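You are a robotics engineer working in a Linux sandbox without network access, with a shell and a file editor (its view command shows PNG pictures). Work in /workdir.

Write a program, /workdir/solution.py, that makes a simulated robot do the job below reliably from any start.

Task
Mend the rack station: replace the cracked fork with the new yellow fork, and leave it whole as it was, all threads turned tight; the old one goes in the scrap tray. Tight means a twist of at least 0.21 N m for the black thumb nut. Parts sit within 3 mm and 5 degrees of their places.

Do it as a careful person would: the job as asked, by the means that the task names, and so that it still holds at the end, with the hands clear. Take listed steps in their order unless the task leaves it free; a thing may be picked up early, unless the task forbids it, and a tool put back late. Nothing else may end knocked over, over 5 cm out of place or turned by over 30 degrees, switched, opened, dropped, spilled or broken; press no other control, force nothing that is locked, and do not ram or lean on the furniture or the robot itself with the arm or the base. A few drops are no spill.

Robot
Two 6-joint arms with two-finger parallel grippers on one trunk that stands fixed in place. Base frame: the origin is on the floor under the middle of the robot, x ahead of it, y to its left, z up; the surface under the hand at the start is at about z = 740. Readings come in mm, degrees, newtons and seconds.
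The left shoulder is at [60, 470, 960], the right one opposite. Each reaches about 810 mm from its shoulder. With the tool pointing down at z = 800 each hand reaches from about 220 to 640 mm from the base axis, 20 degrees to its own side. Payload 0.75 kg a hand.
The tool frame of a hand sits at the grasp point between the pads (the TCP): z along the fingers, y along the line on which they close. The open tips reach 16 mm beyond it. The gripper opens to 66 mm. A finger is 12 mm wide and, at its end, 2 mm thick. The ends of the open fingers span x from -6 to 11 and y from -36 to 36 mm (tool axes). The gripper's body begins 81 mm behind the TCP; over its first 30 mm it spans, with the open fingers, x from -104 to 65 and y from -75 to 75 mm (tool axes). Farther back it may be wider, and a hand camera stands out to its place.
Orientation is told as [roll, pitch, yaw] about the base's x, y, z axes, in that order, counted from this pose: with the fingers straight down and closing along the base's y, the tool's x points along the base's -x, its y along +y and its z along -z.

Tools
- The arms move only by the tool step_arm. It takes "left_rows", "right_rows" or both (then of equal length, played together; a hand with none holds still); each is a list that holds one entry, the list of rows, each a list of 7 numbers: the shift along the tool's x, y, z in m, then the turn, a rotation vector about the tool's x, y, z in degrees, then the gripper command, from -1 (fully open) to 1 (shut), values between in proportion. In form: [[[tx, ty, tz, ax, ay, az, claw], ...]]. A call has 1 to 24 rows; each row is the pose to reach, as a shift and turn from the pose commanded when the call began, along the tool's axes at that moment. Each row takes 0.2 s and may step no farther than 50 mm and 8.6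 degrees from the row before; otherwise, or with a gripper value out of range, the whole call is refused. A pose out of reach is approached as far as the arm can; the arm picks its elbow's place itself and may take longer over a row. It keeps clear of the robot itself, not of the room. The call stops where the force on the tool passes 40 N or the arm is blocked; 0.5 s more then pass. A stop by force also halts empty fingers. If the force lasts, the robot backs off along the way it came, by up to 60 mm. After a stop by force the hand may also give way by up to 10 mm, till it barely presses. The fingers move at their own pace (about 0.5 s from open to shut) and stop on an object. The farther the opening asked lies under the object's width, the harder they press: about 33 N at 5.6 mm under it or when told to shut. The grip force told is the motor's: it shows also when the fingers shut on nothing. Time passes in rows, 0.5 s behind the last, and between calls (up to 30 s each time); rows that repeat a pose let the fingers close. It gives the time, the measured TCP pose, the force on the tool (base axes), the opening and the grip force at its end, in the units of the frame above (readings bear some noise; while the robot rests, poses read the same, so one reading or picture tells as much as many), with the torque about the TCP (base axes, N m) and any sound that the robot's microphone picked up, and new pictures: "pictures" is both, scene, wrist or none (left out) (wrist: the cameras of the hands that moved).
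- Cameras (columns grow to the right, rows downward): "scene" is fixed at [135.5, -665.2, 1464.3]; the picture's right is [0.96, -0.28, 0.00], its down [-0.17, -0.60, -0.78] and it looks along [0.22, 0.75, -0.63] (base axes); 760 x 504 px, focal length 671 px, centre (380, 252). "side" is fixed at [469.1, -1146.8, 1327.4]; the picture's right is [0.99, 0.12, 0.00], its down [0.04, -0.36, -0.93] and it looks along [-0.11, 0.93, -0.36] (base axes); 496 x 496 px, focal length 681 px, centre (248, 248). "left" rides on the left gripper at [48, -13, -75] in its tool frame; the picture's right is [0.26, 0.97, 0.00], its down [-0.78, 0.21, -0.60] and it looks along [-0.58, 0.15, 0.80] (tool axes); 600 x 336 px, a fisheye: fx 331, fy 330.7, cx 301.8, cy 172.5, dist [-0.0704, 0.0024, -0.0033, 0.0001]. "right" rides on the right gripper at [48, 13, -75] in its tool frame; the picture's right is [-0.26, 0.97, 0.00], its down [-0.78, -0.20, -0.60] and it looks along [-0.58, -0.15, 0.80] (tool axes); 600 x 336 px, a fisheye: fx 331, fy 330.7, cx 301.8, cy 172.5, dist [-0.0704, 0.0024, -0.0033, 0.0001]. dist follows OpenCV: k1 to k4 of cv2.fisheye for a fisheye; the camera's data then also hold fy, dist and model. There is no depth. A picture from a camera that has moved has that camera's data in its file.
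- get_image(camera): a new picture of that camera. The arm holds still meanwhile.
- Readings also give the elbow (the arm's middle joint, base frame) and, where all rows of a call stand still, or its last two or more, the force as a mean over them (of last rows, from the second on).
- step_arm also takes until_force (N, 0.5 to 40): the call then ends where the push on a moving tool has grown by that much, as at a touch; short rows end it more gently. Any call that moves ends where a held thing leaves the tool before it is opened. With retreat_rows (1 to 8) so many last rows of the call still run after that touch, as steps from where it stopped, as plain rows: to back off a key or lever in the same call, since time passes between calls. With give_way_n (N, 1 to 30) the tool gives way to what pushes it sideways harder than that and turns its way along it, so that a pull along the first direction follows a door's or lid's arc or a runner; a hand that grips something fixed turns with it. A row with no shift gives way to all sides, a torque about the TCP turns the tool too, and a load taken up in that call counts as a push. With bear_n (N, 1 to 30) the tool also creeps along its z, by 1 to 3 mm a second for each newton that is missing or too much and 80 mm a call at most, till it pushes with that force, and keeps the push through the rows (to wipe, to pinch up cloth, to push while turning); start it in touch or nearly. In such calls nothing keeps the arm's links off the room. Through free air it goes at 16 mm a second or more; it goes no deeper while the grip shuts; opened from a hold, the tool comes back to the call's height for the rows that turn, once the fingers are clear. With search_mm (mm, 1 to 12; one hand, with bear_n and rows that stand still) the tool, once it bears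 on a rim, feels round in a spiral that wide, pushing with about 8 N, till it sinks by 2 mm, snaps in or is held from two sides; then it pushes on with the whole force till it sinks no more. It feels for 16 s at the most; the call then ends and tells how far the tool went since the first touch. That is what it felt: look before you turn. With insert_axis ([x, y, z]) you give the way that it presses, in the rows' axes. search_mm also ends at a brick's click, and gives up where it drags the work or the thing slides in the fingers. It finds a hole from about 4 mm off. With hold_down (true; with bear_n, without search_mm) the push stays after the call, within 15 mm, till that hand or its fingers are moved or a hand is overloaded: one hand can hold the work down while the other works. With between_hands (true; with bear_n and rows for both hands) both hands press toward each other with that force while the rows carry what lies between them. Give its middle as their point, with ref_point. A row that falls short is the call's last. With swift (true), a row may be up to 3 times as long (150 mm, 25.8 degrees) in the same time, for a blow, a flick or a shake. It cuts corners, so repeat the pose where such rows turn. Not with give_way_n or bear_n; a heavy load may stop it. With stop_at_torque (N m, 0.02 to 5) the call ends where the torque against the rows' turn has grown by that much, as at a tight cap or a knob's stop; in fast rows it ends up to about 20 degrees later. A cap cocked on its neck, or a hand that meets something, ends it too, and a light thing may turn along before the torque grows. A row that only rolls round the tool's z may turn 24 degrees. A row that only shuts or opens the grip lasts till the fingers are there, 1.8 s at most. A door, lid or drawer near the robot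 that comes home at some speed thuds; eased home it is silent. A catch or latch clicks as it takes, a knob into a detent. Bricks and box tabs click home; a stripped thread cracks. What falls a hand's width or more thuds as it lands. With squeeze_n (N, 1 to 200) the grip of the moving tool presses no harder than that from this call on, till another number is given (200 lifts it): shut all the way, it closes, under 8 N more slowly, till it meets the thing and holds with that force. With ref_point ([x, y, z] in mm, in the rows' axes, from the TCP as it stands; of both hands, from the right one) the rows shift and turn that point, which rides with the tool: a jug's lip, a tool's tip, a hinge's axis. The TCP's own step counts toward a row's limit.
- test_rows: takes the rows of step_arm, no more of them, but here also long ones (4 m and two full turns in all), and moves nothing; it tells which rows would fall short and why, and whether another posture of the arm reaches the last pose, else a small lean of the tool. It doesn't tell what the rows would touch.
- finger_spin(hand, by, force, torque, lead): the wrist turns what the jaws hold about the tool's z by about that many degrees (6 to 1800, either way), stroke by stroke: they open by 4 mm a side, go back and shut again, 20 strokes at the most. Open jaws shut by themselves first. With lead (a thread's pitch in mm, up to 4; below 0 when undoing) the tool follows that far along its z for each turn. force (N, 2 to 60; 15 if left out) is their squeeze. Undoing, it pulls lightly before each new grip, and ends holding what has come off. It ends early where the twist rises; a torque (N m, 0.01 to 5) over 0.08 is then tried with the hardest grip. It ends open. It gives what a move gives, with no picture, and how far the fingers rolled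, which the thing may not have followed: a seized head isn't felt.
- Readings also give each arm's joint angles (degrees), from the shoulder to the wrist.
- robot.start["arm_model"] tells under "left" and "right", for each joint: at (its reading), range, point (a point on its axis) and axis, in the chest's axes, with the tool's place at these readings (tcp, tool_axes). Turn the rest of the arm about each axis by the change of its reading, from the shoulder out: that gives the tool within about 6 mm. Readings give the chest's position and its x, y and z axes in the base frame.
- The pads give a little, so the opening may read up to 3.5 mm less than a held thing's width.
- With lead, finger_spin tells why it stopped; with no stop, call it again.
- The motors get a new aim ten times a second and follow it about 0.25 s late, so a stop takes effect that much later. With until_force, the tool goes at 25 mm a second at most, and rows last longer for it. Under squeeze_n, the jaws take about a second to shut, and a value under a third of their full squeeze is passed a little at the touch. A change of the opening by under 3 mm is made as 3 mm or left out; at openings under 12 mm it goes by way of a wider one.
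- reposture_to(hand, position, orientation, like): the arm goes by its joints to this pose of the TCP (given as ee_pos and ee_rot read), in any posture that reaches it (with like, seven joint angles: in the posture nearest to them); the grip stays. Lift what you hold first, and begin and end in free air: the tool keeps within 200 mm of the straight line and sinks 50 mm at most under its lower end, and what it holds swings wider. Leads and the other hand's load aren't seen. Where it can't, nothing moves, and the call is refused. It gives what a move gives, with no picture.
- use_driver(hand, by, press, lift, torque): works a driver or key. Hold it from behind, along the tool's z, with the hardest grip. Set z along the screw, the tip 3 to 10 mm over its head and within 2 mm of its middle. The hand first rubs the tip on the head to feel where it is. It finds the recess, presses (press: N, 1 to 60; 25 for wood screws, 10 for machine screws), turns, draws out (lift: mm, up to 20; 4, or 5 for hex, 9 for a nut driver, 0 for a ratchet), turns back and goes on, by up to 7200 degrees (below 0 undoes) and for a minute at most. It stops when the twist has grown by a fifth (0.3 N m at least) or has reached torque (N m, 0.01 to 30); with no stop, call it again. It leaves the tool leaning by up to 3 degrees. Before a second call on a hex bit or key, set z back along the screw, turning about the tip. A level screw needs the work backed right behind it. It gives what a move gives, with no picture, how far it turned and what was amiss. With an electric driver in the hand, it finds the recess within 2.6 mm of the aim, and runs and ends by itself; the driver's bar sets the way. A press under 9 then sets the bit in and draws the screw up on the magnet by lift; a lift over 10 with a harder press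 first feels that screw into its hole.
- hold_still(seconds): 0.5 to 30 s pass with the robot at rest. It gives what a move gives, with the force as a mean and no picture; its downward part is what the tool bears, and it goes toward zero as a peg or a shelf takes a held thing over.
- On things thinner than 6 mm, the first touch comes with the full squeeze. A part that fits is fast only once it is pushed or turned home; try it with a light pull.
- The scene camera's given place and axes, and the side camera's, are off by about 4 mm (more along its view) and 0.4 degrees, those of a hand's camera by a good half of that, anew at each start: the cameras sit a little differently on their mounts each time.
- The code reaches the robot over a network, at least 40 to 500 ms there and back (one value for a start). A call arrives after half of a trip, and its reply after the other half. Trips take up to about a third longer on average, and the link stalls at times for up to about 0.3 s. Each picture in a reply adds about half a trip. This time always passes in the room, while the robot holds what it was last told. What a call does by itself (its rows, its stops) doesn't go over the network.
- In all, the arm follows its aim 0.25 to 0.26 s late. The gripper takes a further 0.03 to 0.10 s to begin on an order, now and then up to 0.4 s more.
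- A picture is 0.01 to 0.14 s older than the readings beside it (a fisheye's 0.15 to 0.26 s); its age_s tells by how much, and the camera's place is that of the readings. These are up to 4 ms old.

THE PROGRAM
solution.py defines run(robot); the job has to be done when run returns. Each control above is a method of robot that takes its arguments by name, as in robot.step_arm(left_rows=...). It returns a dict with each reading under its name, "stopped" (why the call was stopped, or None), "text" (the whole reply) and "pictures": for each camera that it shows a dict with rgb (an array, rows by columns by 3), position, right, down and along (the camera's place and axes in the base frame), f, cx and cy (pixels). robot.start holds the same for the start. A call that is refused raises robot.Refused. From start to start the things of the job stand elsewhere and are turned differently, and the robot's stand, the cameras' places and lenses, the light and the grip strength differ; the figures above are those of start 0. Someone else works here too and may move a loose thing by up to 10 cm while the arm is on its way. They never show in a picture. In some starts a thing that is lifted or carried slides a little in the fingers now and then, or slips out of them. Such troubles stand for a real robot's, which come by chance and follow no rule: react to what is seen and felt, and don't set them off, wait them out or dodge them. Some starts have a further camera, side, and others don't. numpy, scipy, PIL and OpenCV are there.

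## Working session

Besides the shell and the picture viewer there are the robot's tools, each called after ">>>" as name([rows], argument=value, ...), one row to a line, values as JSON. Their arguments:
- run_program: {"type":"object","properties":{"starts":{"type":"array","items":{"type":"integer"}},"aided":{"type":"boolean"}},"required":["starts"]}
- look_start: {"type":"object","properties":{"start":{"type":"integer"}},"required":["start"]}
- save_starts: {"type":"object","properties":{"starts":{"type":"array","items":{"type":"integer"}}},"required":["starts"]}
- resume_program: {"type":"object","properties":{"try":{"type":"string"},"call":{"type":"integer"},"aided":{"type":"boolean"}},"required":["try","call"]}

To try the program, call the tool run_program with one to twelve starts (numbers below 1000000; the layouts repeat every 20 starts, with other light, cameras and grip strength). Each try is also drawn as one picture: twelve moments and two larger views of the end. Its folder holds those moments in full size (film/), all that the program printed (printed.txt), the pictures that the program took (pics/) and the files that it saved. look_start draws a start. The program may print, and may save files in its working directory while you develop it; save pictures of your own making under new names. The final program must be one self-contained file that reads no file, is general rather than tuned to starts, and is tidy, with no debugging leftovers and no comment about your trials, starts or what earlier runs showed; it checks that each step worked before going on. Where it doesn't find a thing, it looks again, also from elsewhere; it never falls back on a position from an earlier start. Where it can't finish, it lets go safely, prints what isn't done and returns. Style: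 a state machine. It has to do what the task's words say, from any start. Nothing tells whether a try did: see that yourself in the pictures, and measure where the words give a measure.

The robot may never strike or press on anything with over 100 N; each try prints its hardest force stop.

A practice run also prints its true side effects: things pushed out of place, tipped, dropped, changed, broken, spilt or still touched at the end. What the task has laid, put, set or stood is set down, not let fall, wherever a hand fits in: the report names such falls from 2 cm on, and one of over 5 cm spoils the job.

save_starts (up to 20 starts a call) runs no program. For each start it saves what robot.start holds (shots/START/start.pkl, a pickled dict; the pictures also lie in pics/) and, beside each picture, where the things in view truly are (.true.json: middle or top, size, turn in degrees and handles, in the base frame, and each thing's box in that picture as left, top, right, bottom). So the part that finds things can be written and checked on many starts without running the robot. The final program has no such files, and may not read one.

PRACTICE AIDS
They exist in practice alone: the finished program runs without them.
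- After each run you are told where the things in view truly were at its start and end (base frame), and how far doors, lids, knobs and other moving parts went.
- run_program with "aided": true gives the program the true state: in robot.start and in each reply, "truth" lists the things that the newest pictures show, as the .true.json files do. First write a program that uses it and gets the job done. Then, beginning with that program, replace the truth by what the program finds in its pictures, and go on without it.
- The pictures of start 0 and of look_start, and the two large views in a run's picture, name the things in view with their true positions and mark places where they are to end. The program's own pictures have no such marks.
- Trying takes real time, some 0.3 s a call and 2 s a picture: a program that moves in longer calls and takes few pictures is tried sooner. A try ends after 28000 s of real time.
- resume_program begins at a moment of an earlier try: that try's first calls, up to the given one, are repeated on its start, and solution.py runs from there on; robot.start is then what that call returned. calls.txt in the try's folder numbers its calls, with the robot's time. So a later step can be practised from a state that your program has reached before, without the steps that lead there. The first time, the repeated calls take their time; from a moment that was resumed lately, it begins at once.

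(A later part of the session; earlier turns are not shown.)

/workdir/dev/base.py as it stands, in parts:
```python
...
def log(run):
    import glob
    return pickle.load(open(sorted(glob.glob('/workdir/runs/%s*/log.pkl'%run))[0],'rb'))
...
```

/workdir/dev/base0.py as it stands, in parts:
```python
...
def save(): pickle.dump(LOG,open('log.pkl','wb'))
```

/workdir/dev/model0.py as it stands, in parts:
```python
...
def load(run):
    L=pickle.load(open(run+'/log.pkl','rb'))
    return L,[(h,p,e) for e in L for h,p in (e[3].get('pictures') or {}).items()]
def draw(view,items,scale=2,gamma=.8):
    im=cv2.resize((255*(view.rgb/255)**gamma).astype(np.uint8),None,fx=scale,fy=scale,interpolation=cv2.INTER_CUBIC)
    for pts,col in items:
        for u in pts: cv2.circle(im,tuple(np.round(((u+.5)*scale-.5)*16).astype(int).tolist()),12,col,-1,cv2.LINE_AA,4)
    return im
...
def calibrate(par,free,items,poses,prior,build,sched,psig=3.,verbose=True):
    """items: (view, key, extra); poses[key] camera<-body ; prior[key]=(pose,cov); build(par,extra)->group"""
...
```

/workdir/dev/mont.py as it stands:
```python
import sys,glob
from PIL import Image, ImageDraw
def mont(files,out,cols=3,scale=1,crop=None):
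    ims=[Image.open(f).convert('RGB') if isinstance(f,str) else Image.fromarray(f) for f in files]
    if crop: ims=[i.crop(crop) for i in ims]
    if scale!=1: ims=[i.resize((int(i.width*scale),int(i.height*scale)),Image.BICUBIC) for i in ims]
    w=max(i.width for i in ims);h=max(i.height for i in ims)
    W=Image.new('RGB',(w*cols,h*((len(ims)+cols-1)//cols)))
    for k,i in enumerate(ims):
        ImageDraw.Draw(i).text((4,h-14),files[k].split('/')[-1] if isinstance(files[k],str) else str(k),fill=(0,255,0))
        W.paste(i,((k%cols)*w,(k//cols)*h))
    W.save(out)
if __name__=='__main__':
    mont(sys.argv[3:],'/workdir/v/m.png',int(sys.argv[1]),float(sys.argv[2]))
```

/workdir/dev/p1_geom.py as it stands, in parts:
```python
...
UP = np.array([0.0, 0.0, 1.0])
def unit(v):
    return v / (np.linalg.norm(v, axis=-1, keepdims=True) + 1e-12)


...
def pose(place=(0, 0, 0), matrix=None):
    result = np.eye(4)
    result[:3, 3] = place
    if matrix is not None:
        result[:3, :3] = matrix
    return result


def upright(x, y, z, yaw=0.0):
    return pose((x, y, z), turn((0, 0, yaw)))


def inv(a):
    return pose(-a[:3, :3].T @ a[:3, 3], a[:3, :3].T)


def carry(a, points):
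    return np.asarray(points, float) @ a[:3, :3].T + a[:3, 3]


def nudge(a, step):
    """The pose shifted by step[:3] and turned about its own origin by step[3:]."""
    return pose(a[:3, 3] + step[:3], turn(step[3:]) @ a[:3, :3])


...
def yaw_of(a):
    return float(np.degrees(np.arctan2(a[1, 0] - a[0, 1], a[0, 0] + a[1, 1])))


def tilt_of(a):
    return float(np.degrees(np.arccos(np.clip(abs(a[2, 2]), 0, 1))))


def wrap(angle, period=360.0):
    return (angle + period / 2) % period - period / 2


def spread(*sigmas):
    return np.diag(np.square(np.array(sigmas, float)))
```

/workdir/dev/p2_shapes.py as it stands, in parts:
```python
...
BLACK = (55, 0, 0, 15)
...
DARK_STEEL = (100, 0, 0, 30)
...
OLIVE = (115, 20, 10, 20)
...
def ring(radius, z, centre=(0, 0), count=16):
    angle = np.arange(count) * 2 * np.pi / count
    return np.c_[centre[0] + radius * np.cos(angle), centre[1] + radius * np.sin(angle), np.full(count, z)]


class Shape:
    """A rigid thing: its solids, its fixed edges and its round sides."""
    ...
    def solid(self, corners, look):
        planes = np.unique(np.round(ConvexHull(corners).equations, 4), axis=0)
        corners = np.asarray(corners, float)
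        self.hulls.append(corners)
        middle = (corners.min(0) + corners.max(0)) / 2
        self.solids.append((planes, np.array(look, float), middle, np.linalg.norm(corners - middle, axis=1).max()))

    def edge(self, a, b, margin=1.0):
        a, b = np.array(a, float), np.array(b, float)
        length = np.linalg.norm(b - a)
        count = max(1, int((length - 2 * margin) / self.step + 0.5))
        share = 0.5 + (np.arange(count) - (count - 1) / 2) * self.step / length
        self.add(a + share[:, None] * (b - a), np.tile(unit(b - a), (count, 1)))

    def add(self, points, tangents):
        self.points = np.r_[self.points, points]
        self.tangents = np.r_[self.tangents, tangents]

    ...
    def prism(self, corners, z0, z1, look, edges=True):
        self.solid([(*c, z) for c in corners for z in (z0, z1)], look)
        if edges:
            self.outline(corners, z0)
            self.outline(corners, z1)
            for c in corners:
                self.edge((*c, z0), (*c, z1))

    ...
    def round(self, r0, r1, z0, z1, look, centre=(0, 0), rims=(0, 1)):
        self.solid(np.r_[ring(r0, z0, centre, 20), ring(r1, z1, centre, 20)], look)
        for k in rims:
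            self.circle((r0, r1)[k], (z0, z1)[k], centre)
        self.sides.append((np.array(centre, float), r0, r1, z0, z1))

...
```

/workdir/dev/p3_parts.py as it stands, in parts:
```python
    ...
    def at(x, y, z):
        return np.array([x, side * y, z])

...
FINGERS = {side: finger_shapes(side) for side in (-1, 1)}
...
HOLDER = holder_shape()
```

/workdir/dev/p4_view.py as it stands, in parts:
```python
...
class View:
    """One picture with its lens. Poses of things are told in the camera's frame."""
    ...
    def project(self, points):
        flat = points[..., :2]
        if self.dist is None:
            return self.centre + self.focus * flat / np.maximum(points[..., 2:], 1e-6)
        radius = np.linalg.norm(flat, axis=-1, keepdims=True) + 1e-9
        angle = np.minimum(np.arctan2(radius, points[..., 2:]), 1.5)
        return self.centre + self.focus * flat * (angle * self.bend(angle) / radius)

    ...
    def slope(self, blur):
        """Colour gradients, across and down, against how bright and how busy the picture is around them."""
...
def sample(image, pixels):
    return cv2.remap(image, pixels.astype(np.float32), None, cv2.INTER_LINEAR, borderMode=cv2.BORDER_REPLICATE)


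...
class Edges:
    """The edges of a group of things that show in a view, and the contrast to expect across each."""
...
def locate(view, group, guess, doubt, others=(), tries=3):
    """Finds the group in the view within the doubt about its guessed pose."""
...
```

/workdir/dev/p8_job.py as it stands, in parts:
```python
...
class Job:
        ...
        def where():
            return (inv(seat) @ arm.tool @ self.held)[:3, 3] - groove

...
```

View /workdir/v/m.png

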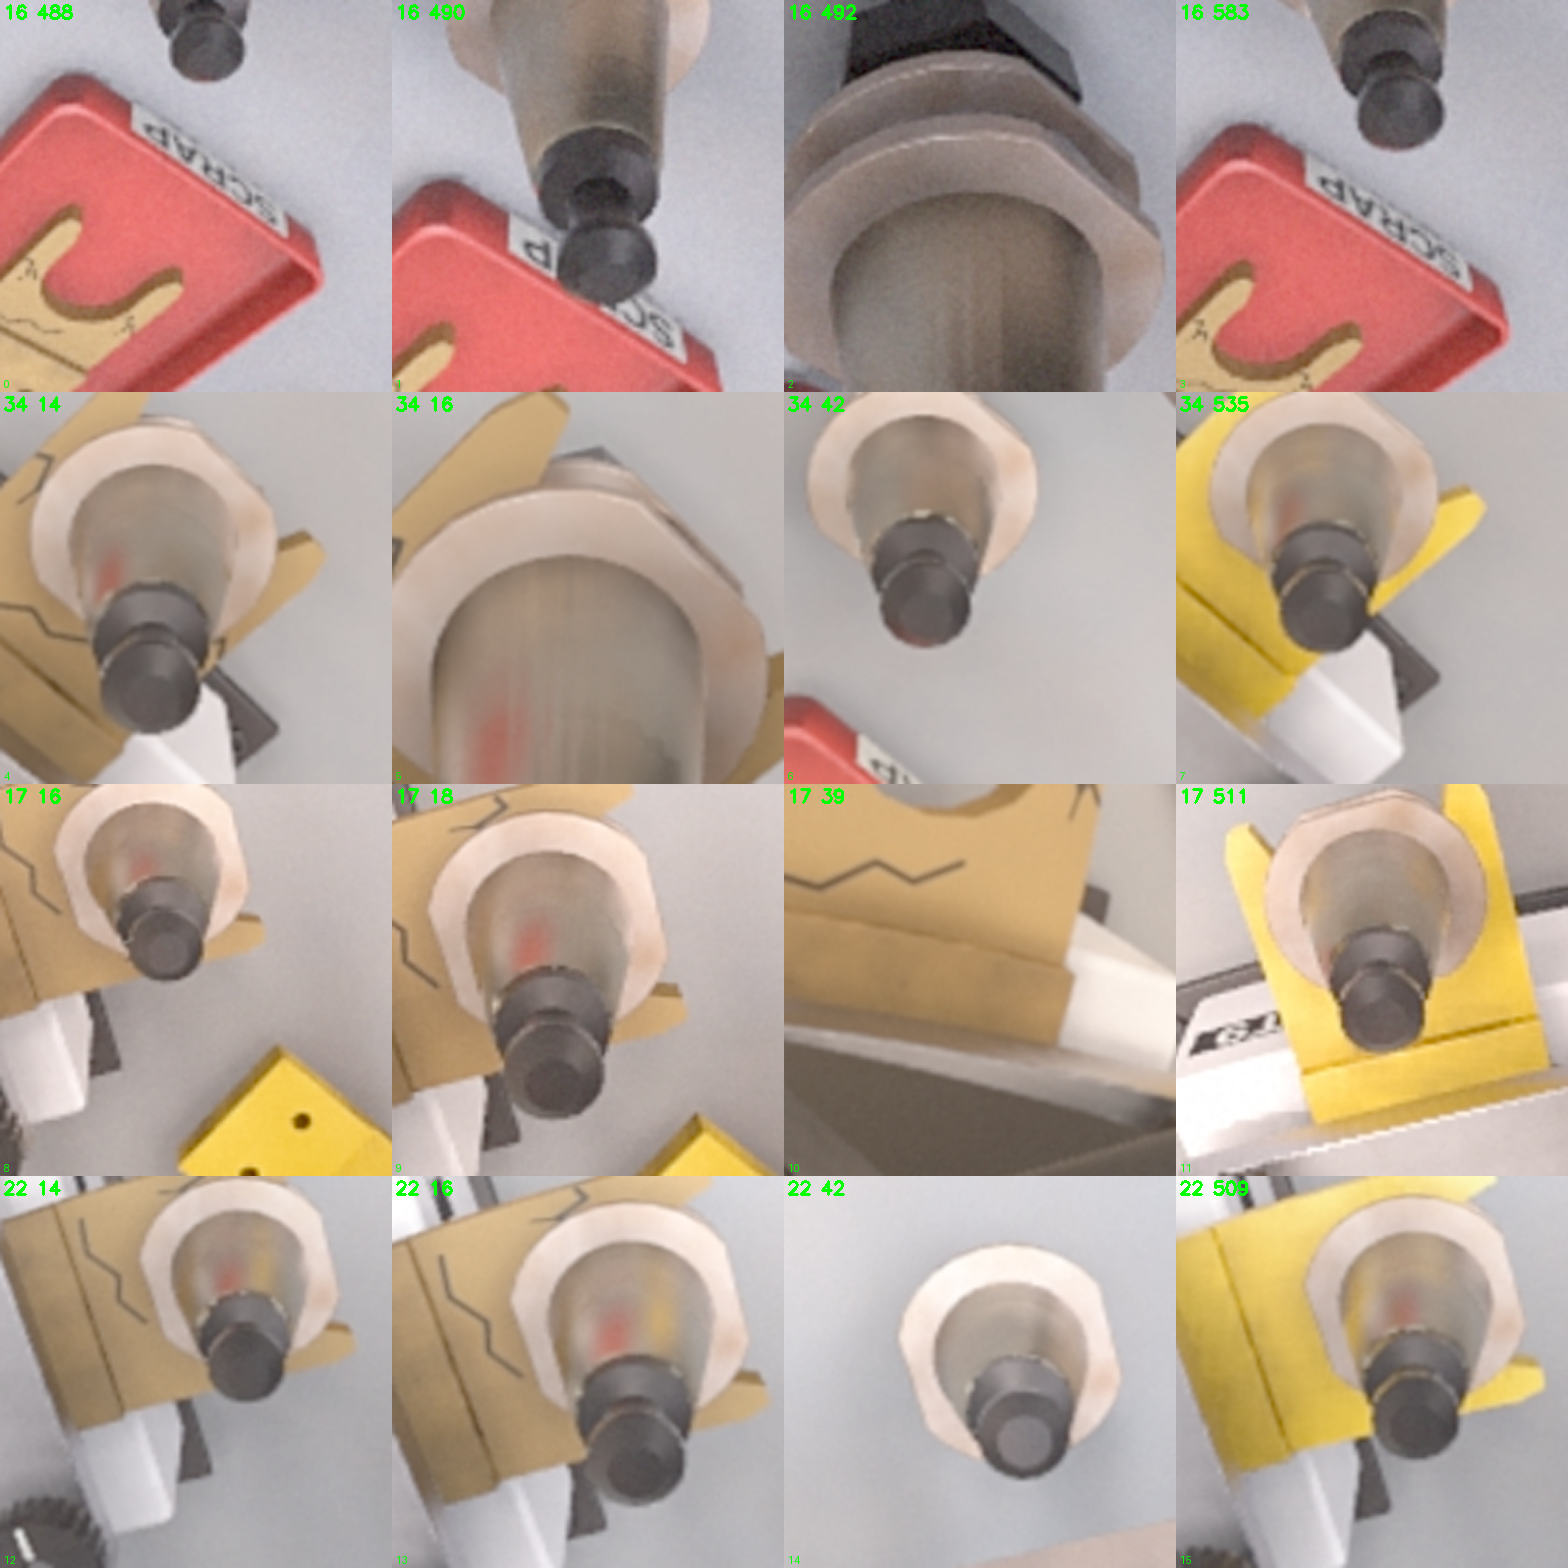

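```bash
cd /workdir && cat dev/calholder.py | head -60; cat dev/mkset.py dev/evalset.py; ls sets; cat dev/model0.py | head -30
```

```text
exec(open('/workdir/dev/base.py').read())
import os
if not os.path.exists('dev/holder_items.pkl'):
    items=[]
    def take(run,i,arm,v,r,S,at_seat):
        tr=[t for t in r['truth'] if 'holder' in t['name']]
        if not tr or tr[0]['tilt']>0: return
        t=tr[0]; at=S@upright(t['centre'][0],t['centre'][1],t['foot_top_z'][0],t['yaw']+90); cam=arm.tool@arm.mount
        if np.linalg.norm(carry(at,(0,0,70))-cam[:3,3])>190: return
        v.blockers=v.blockers[:4]; g=inv(cam)@at; sd=np.sqrt(np.diag(arm.tool_doubt()))[3:].max()
        f=locate(v,[(HOLDER,pose())],g,turned_doubt(spread(2.5,2.5,2,.3,.3,2),inv(cam)))
        print(run,i,arm.side,round(f.score,2),f.count,np.round(between(g,f.at)[:3],1),'sd %.2f'%sd,'d %.0f'%np.linalg.norm(f.at[:3,3]),'lean %.0f'%tilt_of(arm.tool))
        if f.score>.35 and f.count>100: v.slopes={}; items.append((run,i,v,f.at,inv(cam),sd))
    def turned_doubt(d,fr): T=np.kron(np.eye(2),fr[:3,:3]); return T@d@T.T
    for run in ('010','014','015','016'):
        L=log(run)
        for i,a,v,seats,S,f,d in sights(L[:110]): take(run,i,a,v,L[i][2],pose(),'holder' in seats)
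    J,st=job_at('024',491); L=log('024'); arm=J.arms[1]
    for c in range(492,500):
        if 'left_ee_pos' in L[c][2]: arm.absorb(L[c][2])
        if L[c][0]=='get_image':
            J.robot.get_image=lambda camera:L[c][2]; v=J.look(arm); take('024',c,arm,v,L[c][2],J.station@inv(J.S0),False)
    pickle.dump(items,open('dev/holder_items.pkl','wb'))
items=pickle.load(open('dev/holder_items.pkl','rb'))
def turned_doubt(d,fr): T=np.kron(np.eye(2),fr[:3,:3]); return T@d@T.T
def mk(p,extra=None):
    s=Shape()
    for z0,z1 in ((p['lo0'],p['lo1']),(p['up0'],p['up1'])):
        R=ring(p['flr'],0,count=24); R[:,0]=np.clip(R[:,0],-p['flat'],p['flat'])
        s.solid(np.r_[R+(0,0,z0),R+(0,0,z1)],BEIGE)
        for z in (z0,z1):
            s.circle(p['flr'],z,keep=lambda q:np.abs(q[:,0])<20.5)
            for g in (-1,1): s.edge((g*p['flat'],-10,z),(g*p['flat'],10,z))
    s.round(18,18,p['lo1'],p['up0'],DARK_STEEL,rims=())
    s.round(p['t0'],p['t1'],p['up1'],p['tz'],OLIVE)
    s.round(p['pr'],p['pr'],p['tz'],p['pz'],BLACK,rims=(1,))
    s.round(p['nr'],p['nr'],p['pz'],p['nz'],BLACK,rims=())
    s.round(p['nr'],p['kr'],p['nz'],p['kz0'],BLACK,rims=())
    s.round(p['kr'],p['kr'],p['kz0'],p['kz1'],BLACK,rims=(1,))
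    s.round(14,14,p['hz1'],p['lo0'],DARK_STEEL,rims=())
    s.round(p['hexr'],p['hexr'],p['hz0'],p['hz1'],BLACK)
    s.round(p['nose'],p['nose'],0,p['hz0'],BLACK,rims=(0,))
    return [(s,pose())]
par=dict(lo0=35,lo1=38.5,up0=52,up1=55.8,flr=23.3,flat=20.9,t0=15.8,t1=8.4,tz=104.8,pr=7.6,pz=108.4,nr=3.6,nz=116,kr=5.8,kz0=118.5,kz1=123,hz0=5.4,hz1=22,hexr=18.2,nose=15.4)
its=[];poses={};prior={}
for run,i,v,at,back,sd in items:
    k=(run,i); its.append((v,k,None)); R=back[:3,:3]@turn((0,0,yaw_of(inv(back)@at))); g=pose(at[:3,3],R)
    poses[k]=g; prior[k]=(g,turned_doubt(spread(1.5,1.5,.5 if sd<.12 else 2,sd+.1,sd+.1,3),back))
J,st=job_at('024',505); L=log('024'); arm=J.arms[1]
for c in (508,510,556):
    arm.absorb(L[c-1][2]); J.robot.get_image=lambda camera:L[c][2]; v=arm.look(); g=inv(arm.mount)@J.held
    its.append((v,c,None)); poses[c]=g; prior[c]=(g,spread(3,3,3,2,2,2))
par=calibrate(par,list(par),its,poses,prior,mk,[(8,2),(6,1.5),(5,1.2),(4,1),(3,.8),(3,.8),(2.5,.8),(2.5,.8)],psig=2.,verbose=False)
G=mk(par); ims=[]
for v,k,_ in its:
    e=Edges(v,G,poses[k]); f=locate(v,G,poses[k],spread(2,2,2,3,3,3))
    print(k,'%.2f'%e.score(poses[k]),np.round(between(prior[k][0],poses[k]),1),'free',np.round(between(prior[k][0],f.at)[3:],1))
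    if k in (('016',17),510): ims.append(draw(v,[(v.project(carry(poses[k],e.points)),(0,255,0))],3)[:,550:1250])
mont(ims,'v/m.png',2)
# replays whole runs with their own solution.py and stores every locate call: sets/RUN.pkl
import sys,pickle,glob,os,numpy as np
run=sys.argv[1]; d=glob.glob('/workdir/runs/%s*'%run)[0]; src=open(d+'/solution.py').read(); g={'__name__':'x'}
import types; m=types.ModuleType('x'); sys.modules['x']=m; g=m.__dict__
exec(src[:src.index('# ---- development wrapper')],g)
L=pickle.load(open(d+'/log.pkl','rb')); n=[0]; out=[]
class Done(BaseException): pass
class F:
    start=L[0][2]; Refused=Done
    def __getattr__(s,name):
        def f(**k):
            n[0]+=1
            if n[0]>=len(L) or L[n[0]][0]!=name: raise Done()
            return L[n[0]][2]
        return f
NM={g[k]:k for k in('BASE','NUT','BAR','OLD_FORK','NEW_FORK','HOLDER','TRAY')}
for s,(a,b) in g['FINGERS'].items(): NM[a]=(s,0); NM[b]=(s,1)
V=g['View']; init=V.__init__
def vi(s,p): init(s,p); s.call=n[0]
V.__init__=vi; keep=g['locate']
def loc(view,group,guess,doubt,others=(),**kw):
    r=keep(view,group,guess,doubt,others,**kw); fr=sys._getframe(1); who=fr.f_code.co_name
    if who=='sight': who=fr.f_back.f_code.co_name
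    e=lambda G:[(NM[s],a) for s,a in G]; cam=None
    if 'tool' in fr.f_locals: cam=fr.f_locals['tool']@fr.f_locals['self'].mount
    out.append(dict(run=run,call=view.call,who=who,group=e(group),guess=guess,doubt=doubt,others=e(others),blockers=e(view.blockers),at=r.at,score=r.score,count=r.count,cam=cam)); return r
g['locate']=loc
try: g['Job'](F()).run()
except (Done,Exception) as e: print('end',repr(e))
os.makedirs('/workdir/sets',exist_ok=True); pickle.dump(out,open('/workdir/sets/%s.pkl'%run,'wb')); print(run,n[0],len(L),len(out))
import sys,glob,multiprocessing as mp,collections,os
exec(open('/workdir/dev/base.py').read())
cv2.setNumThreads(1)
if len(sys.argv)>1 and sys.argv[1]!='-': exec(open(sys.argv[1]).read())
def G(g): return [(FINGERS[k[0]][k[1]] if isinstance(k,tuple) else globals()[k],a) for k,a in g]
PIC={}
def view_of(d):
    if d['run'] not in PIC: PIC[d['run']]={i:list(e[2]['pictures'].values())[0] for i,e in enumerate(log(d['run'])) if e and e[0]=='get_image'}
    v=View(PIC[d['run']][d['call']]); v.blockers=G(d['blockers']); return v
def items():
    D=[d for f in sorted(glob.glob('/workdir/sets/*.pkl')) for d in pickle.load(open(f,'rb')) if d['call']>0]
    out=[]; rng=np.random.default_rng(0)
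    for i,d in enumerate(D):
        nm=d['group'][0][0]
        if d['who']=='confirm' and d['count']>=20:
            out.append(('pos',nm,d,d['guess']))
            if np.trace(d['doubt'][:3,:3])>50 and nm!='TRAY':
                for k in range(2):
                    a=rng.uniform(0,7); r=rng.uniform(30,70); W=d['cam']@d['guess']
                    out.append(('neg',nm,d,inv(d['cam'])@nudge(W,np.r_[r*np.cos(a),r*np.sin(a),0,0,0,rng.uniform(-40,40)])))
        elif d['who']=='look' and d['count']>=30 and (d['score']<.45 or i%6==0): out.append(('pos',nm,d,d['guess']))
        elif d['who']=='<genexpr>' and i%4==1: out.append(('held',nm,d,d['guess']))
    return out
def one(it):
    kind,nm,d,guess=it; f=locate(view_of(d),G(d['group']),guess,d['doubt'],G(d['others']))
    return kind,nm,f.score,f.count,np.linalg.norm(between(f.at,d['at'])[:3]),d['run'],d['call'],d['score']
if __name__=='__main__':
    I=items()
    with mp.Pool(2) as p: R=p.map(one,I,chunksize=40)
    pickle.dump(R,open('/tmp/R.pkl','wb'))
    for key in sorted({r[:2] for r in R},key=lambda k:k[::-1]):
        r=[x for x in R if x[:2]==key and (key[0]!='neg' or x[3]>=30 and x[4]>4)]; s=np.array([x[2] for x in r]); e=np.array([x[4] for x in r])
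        if key[0]=='neg': print('%-9s neg  n=%3d  50/90/97/max'%(key[1],len(r)),np.percentile(s,[50,90,97,100]),[(x[5][-2:],x[6],x[3]) for x in sorted(r,key=lambda x:-x[2])[:2]])
        else: print('%-9s %-4s n=%3d  min/3/10/50 '%(key[1],key[0],len(r)),np.percentile(s,[0,3,10,50]),'dev',np.percentile(e,[90,100]),[(x[5][-2:],x[6]) for x in sorted(r,key=lambda x:x[2])[:2]])
033_start0.pkl
033_start2.pkl
033_start3.pkl
033_start4.pkl
033_start6.pkl
033_start7.pkl
import sys; sys.path.insert(0,'/workdir/dev')
exec(open('/workdir/dev/p1_geom.py').read()); exec(open('/workdir/dev/p2_shapes.py').read()); exec(open('/workdir/dev/p4_view.py').read())
import pickle
from scipy.optimize import least_squares
from mont import mont
np.set_printoptions(precision=2,suppress=True,linewidth=200)
def load(run):
    L=pickle.load(open(run+'/log.pkl','rb'))
    return L,[(h,p,e) for e in L for h,p in (e[3].get('pictures') or {}).items()]
def draw(view,items,scale=2,gamma=.8):
    im=cv2.resize((255*(view.rgb/255)**gamma).astype(np.uint8),None,fx=scale,fy=scale,interpolation=cv2.INTER_CUBIC)
    for pts,col in items:
        for u in pts: cv2.circle(im,tuple(np.round(((u+.5)*scale-.5)*16).astype(int).tolist()),12,col,-1,cv2.LINE_AA,4)
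    return im
def toolpose(r,h): return pose(r[h+'_ee_pos'],Rotation.from_euler('xyz',r[h+'_ee_rot'],degrees=True).as_matrix()@DOWN)
from scipy.spatial import cKDTree
def jac(view,at,points,normals):
    Q=carry(at,points); u=view.project(Q); arm=Q-at[:3,3]
    g=np.stack([np.sum((view.project(Q+.05*e)-u)*normals,1)/.05 for e in np.eye(3)],1)
    return np.c_[g,np.radians(1)*np.cross(arm,g)]
def allpts(group,at):
    P,T=[],[]
    for sh,pl in group:
        a,b=sh.edges_from(inv(at@pl)[:3,3]); P.append(carry(pl,a)); T.append(b@pl[:3,:3].T)
    return np.concatenate(P),np.concatenate(T)
def calibrate(par,free,items,poses,prior,build,sched,psig=3.,verbose=True):
    """items: (view, key, extra); poses[key] camera<-body ; prior[key]=(pose,cov); build(par,extra)->group"""
    keys=list(poses); par=dict(par); par0=dict(par)
    for reach,blur in sched:
        n=len(free)+6*len(keys); H=np.zeros((n,n)); g=np.zeros(n); tot=[]
```

```bash
cd /workdir && (ls -d runs/034* runs/035* | xargs -n1 basename | OMP_NUM_THREADS=1 OPENBLAS_NUM_THREADS=1 timeout 570 xargs -P2 -n1 python dev/mkset.py) 2>&1 | tail -20; du -sh runs sets; df -h /workdir | tail -1
```

```text
approach: the right nut is not where it was
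035_start15 529 530 293
slide_in: the tool holder does not go into the fork
035_start16 617 618 289
choose: no hand can move the left nut
choose: no hand can move the left nut
choose: no hand can move the left nut
choose: no hand can move the left nut
choose: no hand can move the left nut
035_start18 104 105 68
grasp: the tool holder has left the hand
035_start17 515 516 259
035_start19 570 571 282
grasp: the left nut has left the hand
lower_on: the left nut has left the hand
035_start21 610 611 317
035_start22 511 512 270
035_start23 536 537 296
035_start25 552 553 297
035_start34 537 538 285
5.4G	runs
14M	sets
/dev/vda        252G  6.9G   75G   9% /
```

```bash
cd /workdir && cat > dev/hset.py <<'E'
import glob
exec(open('/workdir/dev/base.py').read())
out=[]
for f in sorted(glob.glob('/workdir/sets/*.pkl')):
    D=pickle.load(open(f,'rb')); L=log(D[0]['run']); S=None; cams={}
    for d in D:
        if d['group'][0][0]=='BASE' and d['who']=='look':
            if S is None: S=d['cam']@d['guess']
            cams[d['call']]=(S@inv(d['at']) if d['score']>.4 else d['cam'])
    bar=[t for t in L[0][2]['truth'] if t['name']=='clamp bar'][0]; S0=upright(*bar['centre'][:2],740); seen=set()
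    for d in D:
        if d['group'][0][0]=='HOLDER' and d['who'] in('confirm','<genexpr>') and (d['call'],d['who']) not in seen:
            seen.add((d['call'],d['who']))
            r=L[d['call']][2]; t=[t for t in r['truth'] if 'holder' in t['name']]
            if not t: continue
            t=t[0]; d['pic']=list(r['pictures'].values())[0]; d['t']=t; d['true']=S@inv(S0)@upright(*t['centre'][:2],t['centre'][2]-62.5,t['yaw']+90)
            if d['cam'] is None: d['cam']=cams.get(d['call'])
            d['S']=S; out.append(d)
pickle.dump(out,open('/workdir/dev/hset.pkl','wb')); print(len(out))
E
python dev/hset.py; cat > dev/hev.py <<'E'
import sys,multiprocessing as mp
exec(open('/workdir/dev/base.py').read()); cv2.setNumThreads(1)
for a in sys.argv[1:]: exec(open(a).read())
def G(g): return [(FINGERS[k[0]][k[1]] if isinstance(k,tuple) else globals()[k],a) for k,a in g]
def turned_doubt(d,fr): T=np.kron(np.eye(2),fr[:3,:3]); return T@d@T.T
H=pickle.load(open('/workdir/dev/hset.pkl','rb'))
def view_of(d):
    v=View(d['pic']); v.blockers=G(d['blockers']); return v
def one(i):
    d=H[i]; v=view_of(d); back=inv(d['cam']); ty=yaw_of(d['true']); W=d['cam']@d['guess']; off=(-4,4)[i%2]
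    g=back@nudge(W,np.r_[0,0,0,0,0,wrap(ty-yaw_of(W),180)+off])
    f=locate(v,[(HOLDER,pose())],g,d['doubt']+turned_doubt(spread(0,0,0,0,0,6),back),G(d['others']))
    sd=np.sqrt(turned_doubt(f.doubt,d['cam'])[5,5])
    return i,wrap(yaw_of(d['cam']@f.at)-ty,180),sd,f.score,f.count,np.linalg.norm(f.at[:3,3]),d['true'][2,3]>755
if __name__=='__main__':
    I=[i for i,d in enumerate(H) if d['who']=='confirm' and d['t']['tilt']<2]
    with mp.Pool(2) as p: R=np.array(p.map(one,I,chunksize=10),float)
    for seat in (0,1):
      for a,b in ((0,175),(175,260),(260,400)):
        r=R[(R[:,5]>=a)&(R[:,5]<b)&(R[:,6]==seat)]
        if len(r): print('seat',seat,a,b,len(r),'err mean %.1f rms %.1f max %.1f'%(r[:,1].mean(),np.sqrt(np.mean(r[:,1]**2)),np.abs(r[:,1]).max()),'sd %.1f'%np.median(r[:,2]),'score min/50',np.percentile(r[:,3],[0,50]),'n',np.median(r[:,4]))
    np.save('/tmp/hR.npy',R)
E
python dev/hev.py
```

```text
275
seat 0 0 175 43 err mean 0.1 rms 2.1 max 4.0 sd 3.0 score min/50 [0.47 0.59] n 259.0
seat 0 175 260 47 err mean 0.8 rms 3.0 max 4.1 sd 4.6 score min/50 [0.67 0.79] n 212.0
seat 0 260 400 21 err mean -0.9 rms 3.1 max 4.4 sd 4.5 score min/50 [0.69 0.77] n 179.0
seat 1 0 175 24 err mean 0.5 rms 2.2 max 4.0 sd 3.0 score min/50 [0.5 0.6] n 203.5
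seat 1 175 260 20 err mean -1.0 rms 2.2 max 3.8 sd 3.6 score min/50 [0.75 0.82] n 198.0
```

```bash
cd /workdir && mkdir -p var && cat > var/agn.py <<'E'
def _resp(self, pixels, blur):
    across, down = (sample(slope, pixels) for slope in self.view.slope(blur))
    right, below = self.normals.T[:, :, None, None]
    over, along = across * right + down * below, across * below - down * right
    colours = np.where(self.signed[:, None, None], self.colours[:, None], unit(over))
    return np.sum(over * colours, 2) - 0.5 * np.abs(np.sum(along * colours, 2))
Edges.response=_resp
E
cat > var/h1.py <<'E'
BEIGE=(185,15,15,90)
HP=dict(lo0=34.8,lo1=38.1,up0=52.1,up1=55.5,flr=23.4,flat=21,t0=15.95,t1=8.63,tz=104.65,pr=7.92,pz=108.4,nr=4.05,nz=117.5,kr=6.1,kz0=120,kz1=123,hz0=5.6,hz1=22,hexr=19.5,nose=15.4,sh=14,gr=18)
def mkh(p,extra=None):
    s=Shape()
    for z0,z1 in ((p['lo0'],p['lo1']),(p['up0'],p['up1'])):
        R=ring(p['flr'],0,count=24); R[:,0]=np.clip(R[:,0],-p['flat'],p['flat'])
        s.solid(np.r_[R+(0,0,z0),R+(0,0,z1)],BEIGE)
        for z in (z0,z1):
            s.add(*(lambda P:(P,unit(np.cross(UP,P))))(ring(p['flr'],z,count=72)[np.abs(ring(23.4,z,count=72)[:,0])<20.5]))
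            s.step=1.
            for g in (-1,1): s.edge((g*p['flat'],-10,z),(g*p['flat'],10,z))
            s.step=2.
    s.round(p['gr'],p['gr'],p['lo1'],p['up0'],DARK_STEEL,rims=())
    s.round(p['t0'],p['t1'],p['up1'],p['tz'],OLIVE)
    s.round(p['pr'],p['pr'],p['tz'],p['pz'],BLACK,rims=(1,))
    s.round(p['nr'],p['nr'],p['pz'],p['nz'],BLACK,rims=())
    s.round(p['nr'],p['kr'],p['nz'],p['kz0'],BLACK,rims=())
    s.round(p['kr'],p['kr'],p['kz0'],p['kz1'],BLACK,rims=(1,))
    s.round(p['sh'],p['sh'],p['hz1'],p['lo0'],DARK_STEEL,rims=())
    s.prism([tuple(c) for c in ring(p['hexr'],0,count=6)[:,1::-1]],p['hz0'],p['hz1'],BLACK)
    s.round(p['nose'],p['nose'],0,p['hz0'],BLACK,rims=(0,))
    return [(s,pose())]
HOLDER=mkh(HP)[0][0]
E
python dev/hev.py var/h1.py; echo; python dev/hev.py var/agn.py var/h1.py; sed -n 30,60p dev/model0.py
```

```text
seat 0 0 175 43 err mean -0.3 rms 1.4 max 5.6 sd 1.5 score min/50 [0.52 0.61] n 278.0
seat 0 175 260 47 err mean 0.3 rms 2.1 max 4.3 sd 2.8 score min/50 [0.69 0.81] n 237.0
seat 0 260 400 21 err mean -0.8 rms 2.5 max 4.0 sd 2.2 score min/50 [0.75 0.85] n 210.0
seat 1 0 175 24 err mean 0.3 rms 1.2 max 2.3 sd 1.6 score min/50 [0.57 0.63] n 236.5
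seat 1 175 260 20 err mean -0.6 rms 1.6 max 4.0 sd 2.2 score min/50 [0.73 0.82] n 225.0

seat 0 0 175 43 err mean 0.1 rms 1.2 max 4.2 sd 1.3 score min/50 [0.57 0.66] n 278.0
seat 0 175 260 47 err mean 0.3 rms 1.8 max 4.0 sd 2.7 score min/50 [0.75 0.84] n 236.0
seat 0 260 400 21 err mean -0.7 rms 2.4 max 4.0 sd 2.1 score min/50 [0.78 0.86] n 210.0
seat 1 0 175 24 err mean 0.6 rms 1.2 max 2.4 sd 1.4 score min/50 [0.58 0.64] n 236.5
seat 1 175 260 20 err mean -0.7 rms 1.7 max 3.9 sd 2.2 score min/50 [0.74 0.83] n 224.5
        n=len(free)+6*len(keys); H=np.zeros((n,n)); g=np.zeros(n); tot=[]
        cache={}
        def B(name,extra):
            k=(name,repr(extra))
            if k not in cache:
                q=dict(par)
                if name: q[name]+=.2
                cache[k]=build(q,extra)
            return cache[k]
        for view,key,extra in items:
            at=poses[key]; G=B(None,extra); E=Edges(view,G,at)
            if len(E.points)<5: continue
            way,q=E.match(at,reach,blur); w=E.weights*q/(1+(way/(.3*reach))**2)**2*.5
            J=np.zeros((len(way),n)); o=len(free)+6*keys.index(key); Jp=jac(view,at,E.points,E.normals); J[:,o:o+6]=Jp
            P0,T0=allpts(G,at); i0=cKDTree(P0).query(E.points)[1]
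            for j,name in enumerate(free):
                P1,T1=allpts(B(name,extra),at)
                if len(P1)==len(P0): d=P1[i0]-E.points
                else:
                    i1=cKDTree(np.c_[P1,5*T1]).query(np.c_[E.points,5*T0[i0]])[1]; d=P1[i1]-E.points
                tt=T0[i0]; d-=np.sum(d*tt,1)[:,None]*tt
                J[:,j]=np.sum((d@at[:3,:3].T)*Jp[:,:3],1)/.2
            H+=J.T@(J*w[:,None]); g+=J.T@(w*way); tot.append(np.sum(q*(np.abs(way)<1))/q.sum())
        for j,name in enumerate(free): H[j,j]+=1/psig**2; g[j]+=(par0[name]-par[name])/psig**2
        for i,k in enumerate(keys):
            o=len(free)+6*i; I=np.linalg.inv(prior[k][1]); H[o:o+6,o:o+6]+=I; g[o:o+6]+=I@between(poses[k],prior[k][0])
        x=np.linalg.solve(H,g)
        for j,name in enumerate(free): par[name]+=x[j]
        for i,k in enumerate(keys): poses[k]=nudge(poses[k],x[len(free)+6*i:][:6])
        if verbose: print(reach,'inl %.2f'%np.mean(tot))
    sd=np.sqrt(np.diag(np.linalg.inv(H)))
```

```bash
cd /workdir && cat > dev/calh2.py <<'E'
import sys; sys.argv=['x','var/agn.py','var/h1.py']; __name__='m'
exec(open('/workdir/dev/hev.py').read())
I=[i for i,d in enumerate(H) if d['who']=='confirm' and d['t']['tilt']<1 and np.linalg.norm(d['at'][:3,3])<230][::2]
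its=[];poses={};prior={}
for i in I:
    d=H[i]; v=view_of(d); back=inv(d['cam']); W=d['cam']@d['at']
    if d['true'][2,3]>755: continue
    g=back@upright(*W[:2,3],740,yaw_of(d['true']))
    its.append((v,i,None)); poses[i]=g; prior[i]=(g,turned_doubt(spread(1.5,1.5,1.5,.5,.5,.7),back))
print(len(its))
par=calibrate(HP,[k for k in HP if k not in('sh','gr')],its,poses,prior,mkh,[(5,1.2),(4,1),(3,.8),(2.5,.8),(2.5,.8)],psig=1.5,verbose=True)
Gp=mkh(par); ims=[]
for v,k,_ in its:
    e=Edges(v,Gp,poses[k]); px=v.project(carry(poses[k],e.points))
    if np.linalg.norm(poses[k][:3,3])<175 and len(ims)<6 and k%3==0: ims.append(draw(v,[(px,(0,255,0))],2.3)[:,430:950])
mont(ims,'v/m.png',3)
E
python dev/calh2.py; sed -n 60,70p dev/model0.py
```

```text
31
5 inl 0.67
4 inl 0.78
3 inl 0.81
2.5 inl 0.83
2.5 inl 0.83
lo0=37.56(0.46), lo1=37.68(0.46), up0=52.38(0.47), up1=54.99(0.39), flr=23.38(0.09), flat=21.08(0.08), t0=15.99(0.06), t1=8.65(0.05), tz=104.45(0.31), pr=7.95(0.05), pz=108.05(0.29), nr=4.10(0.05), nz=117.62(1.08), kr=6.13(0.04), kz0=120.18(1.10), kz1=122.71(0.27), hz0=4.21(0.81), hz1=24.46(0.70), hexr=19.73(0.14), nose=15.40(1.50)
    sd=np.sqrt(np.diag(np.linalg.inv(H)))
    print(', '.join('%s=%.2f(%.2f)'%(k,par[k],s) for k,s in zip(free,sd)))
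    return par
def plot(series,out,cols=2,W=800,H=300):
    ims=[]
    for title,ys in series:
        im=np.full((H,W,3),255,np.uint8); al=np.concatenate(ys); lo,hi=al.min(),al.max()+1e-9
        for g in np.linspace(lo,hi,5):
            y=int(H-20-(g-lo)/(hi-lo)*(H-40)); cv2.line(im,(0,y),(W,y),(220,220,220)); cv2.putText(im,'%.2f'%g,(2,y),0,.4,(0,0,0))
        for y,c in zip(ys,[(200,0,0),(0,0,220),(0,150,0),(0,0,0)]):
            p=np.c_[np.linspace(45,W-10,len(y)),H-20-(np.array(y)-lo)/(hi-lo)*(H-40)].astype(np.int32); cv2.polylines(im,[p],False,c,1,cv2.LINE_AA)
```

View /workdir/v/m.png

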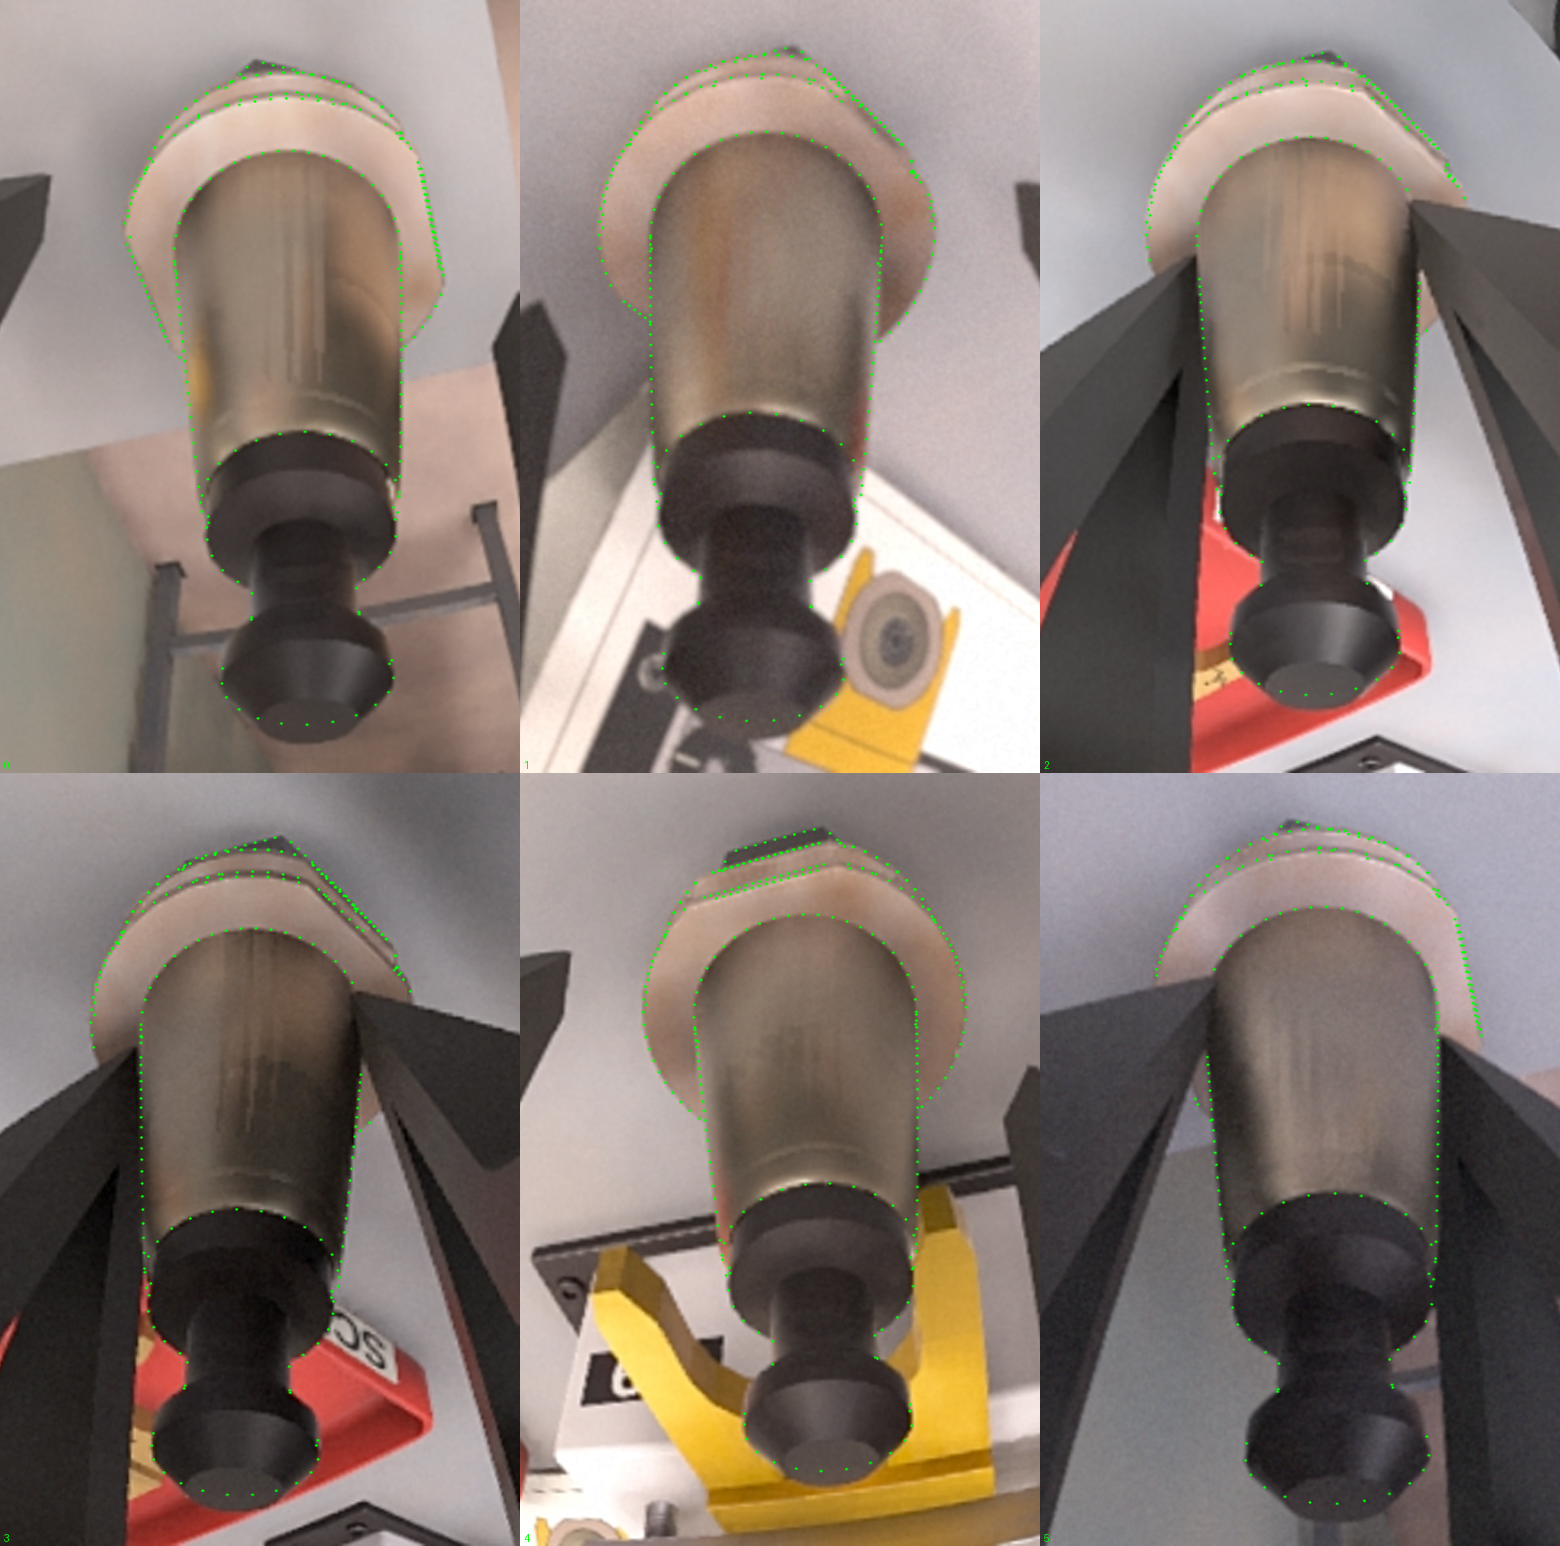

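```bash
cd /workdir && python - <<'E'
s=open('var/h1.py').read()
s=s.replace("    s.round(p['kr'],p['kr'],p['kz0'],p['kz1'],BLACK,rims=(1,))\n","    s.round(p['kr'],p['kr'],p['kz0'],p['kz1'],BLACK,rims=(0,1))\n    s.round(p['kr'],p['kt'],p['kz1'],p['top'],BLACK,rims=(1,))\n")
import re
s=re.sub(r"HP=dict\(.*\)\n","HP=dict(lo0=35.3,lo1=37.8,up0=52.4,up1=55.0,flr=23.4,flat=21.1,t0=16,t1=8.65,tz=104.5,pr=7.95,pz=108.1,nr=4.1,nz=117,kr=6.1,kz0=119.5,kz1=121,kt=3.2,top=124.5,hz0=4.5,hz1=24,hexr=19.7,nose=15.4,sh=14,gr=18)\n",s)
open('var/h1.py','w').write(s)
s=open('dev/calh2.py').read().replace("('sh','gr')","('sh','gr','lo0','nose')")
open('dev/calh2.py','w').write(s)
E
python dev/calh2.py | tail -2; python dev/hev.py var/agn.py var/h1.py
```

```text
2.5 inl 0.84
lo1=35.85(0.24), up0=53.03(0.28), up1=53.54(0.19), flr=23.59(0.06), flat=21.26(0.06), t0=16.16(0.05), t1=8.75(0.04), tz=103.49(0.22), pr=8.04(0.04), pz=107.17(0.20), nr=4.14(0.05), nz=116.72(0.28), kr=6.18(0.00), kz0=119.41(0.22), kz1=121.51(0.27), kt=3.77(0.14), top=124.79(0.24), hz0=2.67(0.72), hz1=23.79(0.44), hexr=20.09(0.13)
seat 0 0 175 43 err mean 0.1 rms 1.2 max 4.1 sd 1.3 score min/50 [0.56 0.65] n 293.0
seat 0 175 260 47 err mean 0.2 rms 1.9 max 4.5 sd 2.5 score min/50 [0.71 0.8 ] n 245.0
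seat 0 260 400 21 err mean -0.8 rms 2.4 max 4.0 sd 2.0 score min/50 [0.77 0.85] n 223.0
seat 1 0 175 24 err mean 0.6 rms 1.1 max 2.5 sd 1.4 score min/50 [0.56 0.63] n 223.5
seat 1 175 260 20 err mean -0.7 rms 1.8 max 3.9 sd 2.2 score min/50 [0.71 0.8 ] n 235.5
```

```bash
cd /workdir && python - <<'E'
import re
s=open('var/h1.py').read()
s=re.sub(r"HP=dict\(.*\)\n","HP=dict(lo0=35.3,lo1=37.8,up0=52.3,up1=55.0,flr=23.4,flat=21.1,t0=16,t1=8.65,tz=104.5,pr=7.95,pz=108.1,nr=4.1,nz=117.2,kr=6.1,kz0=119.8,kz1=121.9,kt=3.7,top=125,hz0=4.2,hz1=24,hexr=19.75,nose=15.4,sh=14,gr=18)\n",s)
open('var/h1.py','w').write(s)
E
cat > dev/hev2.py <<'E'
__name__='m'
exec(open('/workdir/dev/hev.py').read())
def two(i):
    d=H[i]; v=view_of(d); back=inv(d['cam']); piv=d['group'][0][1]; g=d['guess']
    dd=turned_doubt(spread(3.5,.6,3.5,1,6,1),g)+turned_doubt(spread(0,0,0,0,0,3),g@piv)
    f=locate(v,[(HOLDER,piv)],g,dd,G(d['others'])); W=d['cam']@f.at@piv
    return (i,*(carry(W,(0,0,62.3))-carry(d['true'],(0,0,62.5))),wrap(yaw_of(W)-yaw_of(d['true']),180),tilt_of(W)-d['t']['tilt'],f.score,np.linalg.norm(W[:2,3]-d['S'][:2,3]),d['t']['tilt'])
I=[i for i,d in enumerate(H) if d['who']!='confirm' and d['cam'] is not None]
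R=np.array([two(i) for i in I]); r=R[R[:,7]<140]
print(len(r),'mean',r[:,1:6].mean(0),'sd',r[:,1:6].std(0),'max',np.abs(r[:,1:6]).max(0),'score',np.percentile(R[:,6],[0,10,50]))
for x in r:
    if H[int(x[0])]['run'].endswith('t16'): print(H[int(x[0])]['call'],x[1:])
E
python dev/hev2.py; python dev/hev2.py var/agn.py var/h1.py
```

```text
72 mean [-0.3   0.08 -0.   -0.58 -0.13] sd [0.38 0.52 0.42 1.04 1.06] max [1.4  1.83 1.15 4.29 3.38] score [0.47 0.51 0.58]
33 [  0.1    0.03  -0.89  -0.9    0.22   0.49 108.44   2.  ]
500 [ -0.44   0.23  -0.19  -1.24  -1.33   0.5  123.17   3.  ]
502 [ -0.56   0.2    0.16  -1.33  -1.59   0.52 108.46   4.  ]
525 [  0.21   0.67  -0.27  -1.19  -3.14   0.53 106.67   5.  ]
548 [ -0.72   0.37  -0.32  -1.31  -3.21   0.52 106.25   4.  ]
573 [ -0.08  -0.19   0.54  -2.07  -3.37   0.53 131.83   6.  ]
598 [  0.09  -0.57  -0.58  -2.31   1.67   0.52 122.51   1.  ]
600 [ -0.51  -0.5    0.13  -2.87  -0.     0.48 107.51   1.  ]
72 mean [-0.3   0.11  0.51  0.13 -0.02] sd [0.36 0.56 0.46 0.47 0.46] max [1.32 1.87 1.65 1.33 1.05] score [0.6  0.61 0.66]
33 [ -0.22  -0.35  -0.45   0.28  -1.05   0.61 111.01   2.  ]
500 [ -0.53   0.01   0.03   0.05  -0.09   0.61 124.26   3.  ]
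502 [ -0.72   0.03   0.45  -0.03  -0.43   0.62 109.56   4.  ]
525 [  0.01   0.27  -0.03  -0.19   0.15   0.61 109.24   5.  ]
548 [ -1.02  -0.     0.09   0.05  -0.72   0.6  108.59   4.  ]
573 [ -0.37  -0.49   0.79   0.03  -0.61   0.62 134.19   6.  ]
598 [ -0.28  -0.99  -0.26   0.08  -0.24   0.61 124.99   1.  ]
600 [ -0.67  -0.68   0.42   0.39  -0.47   0.61 108.37   1.  ]
```

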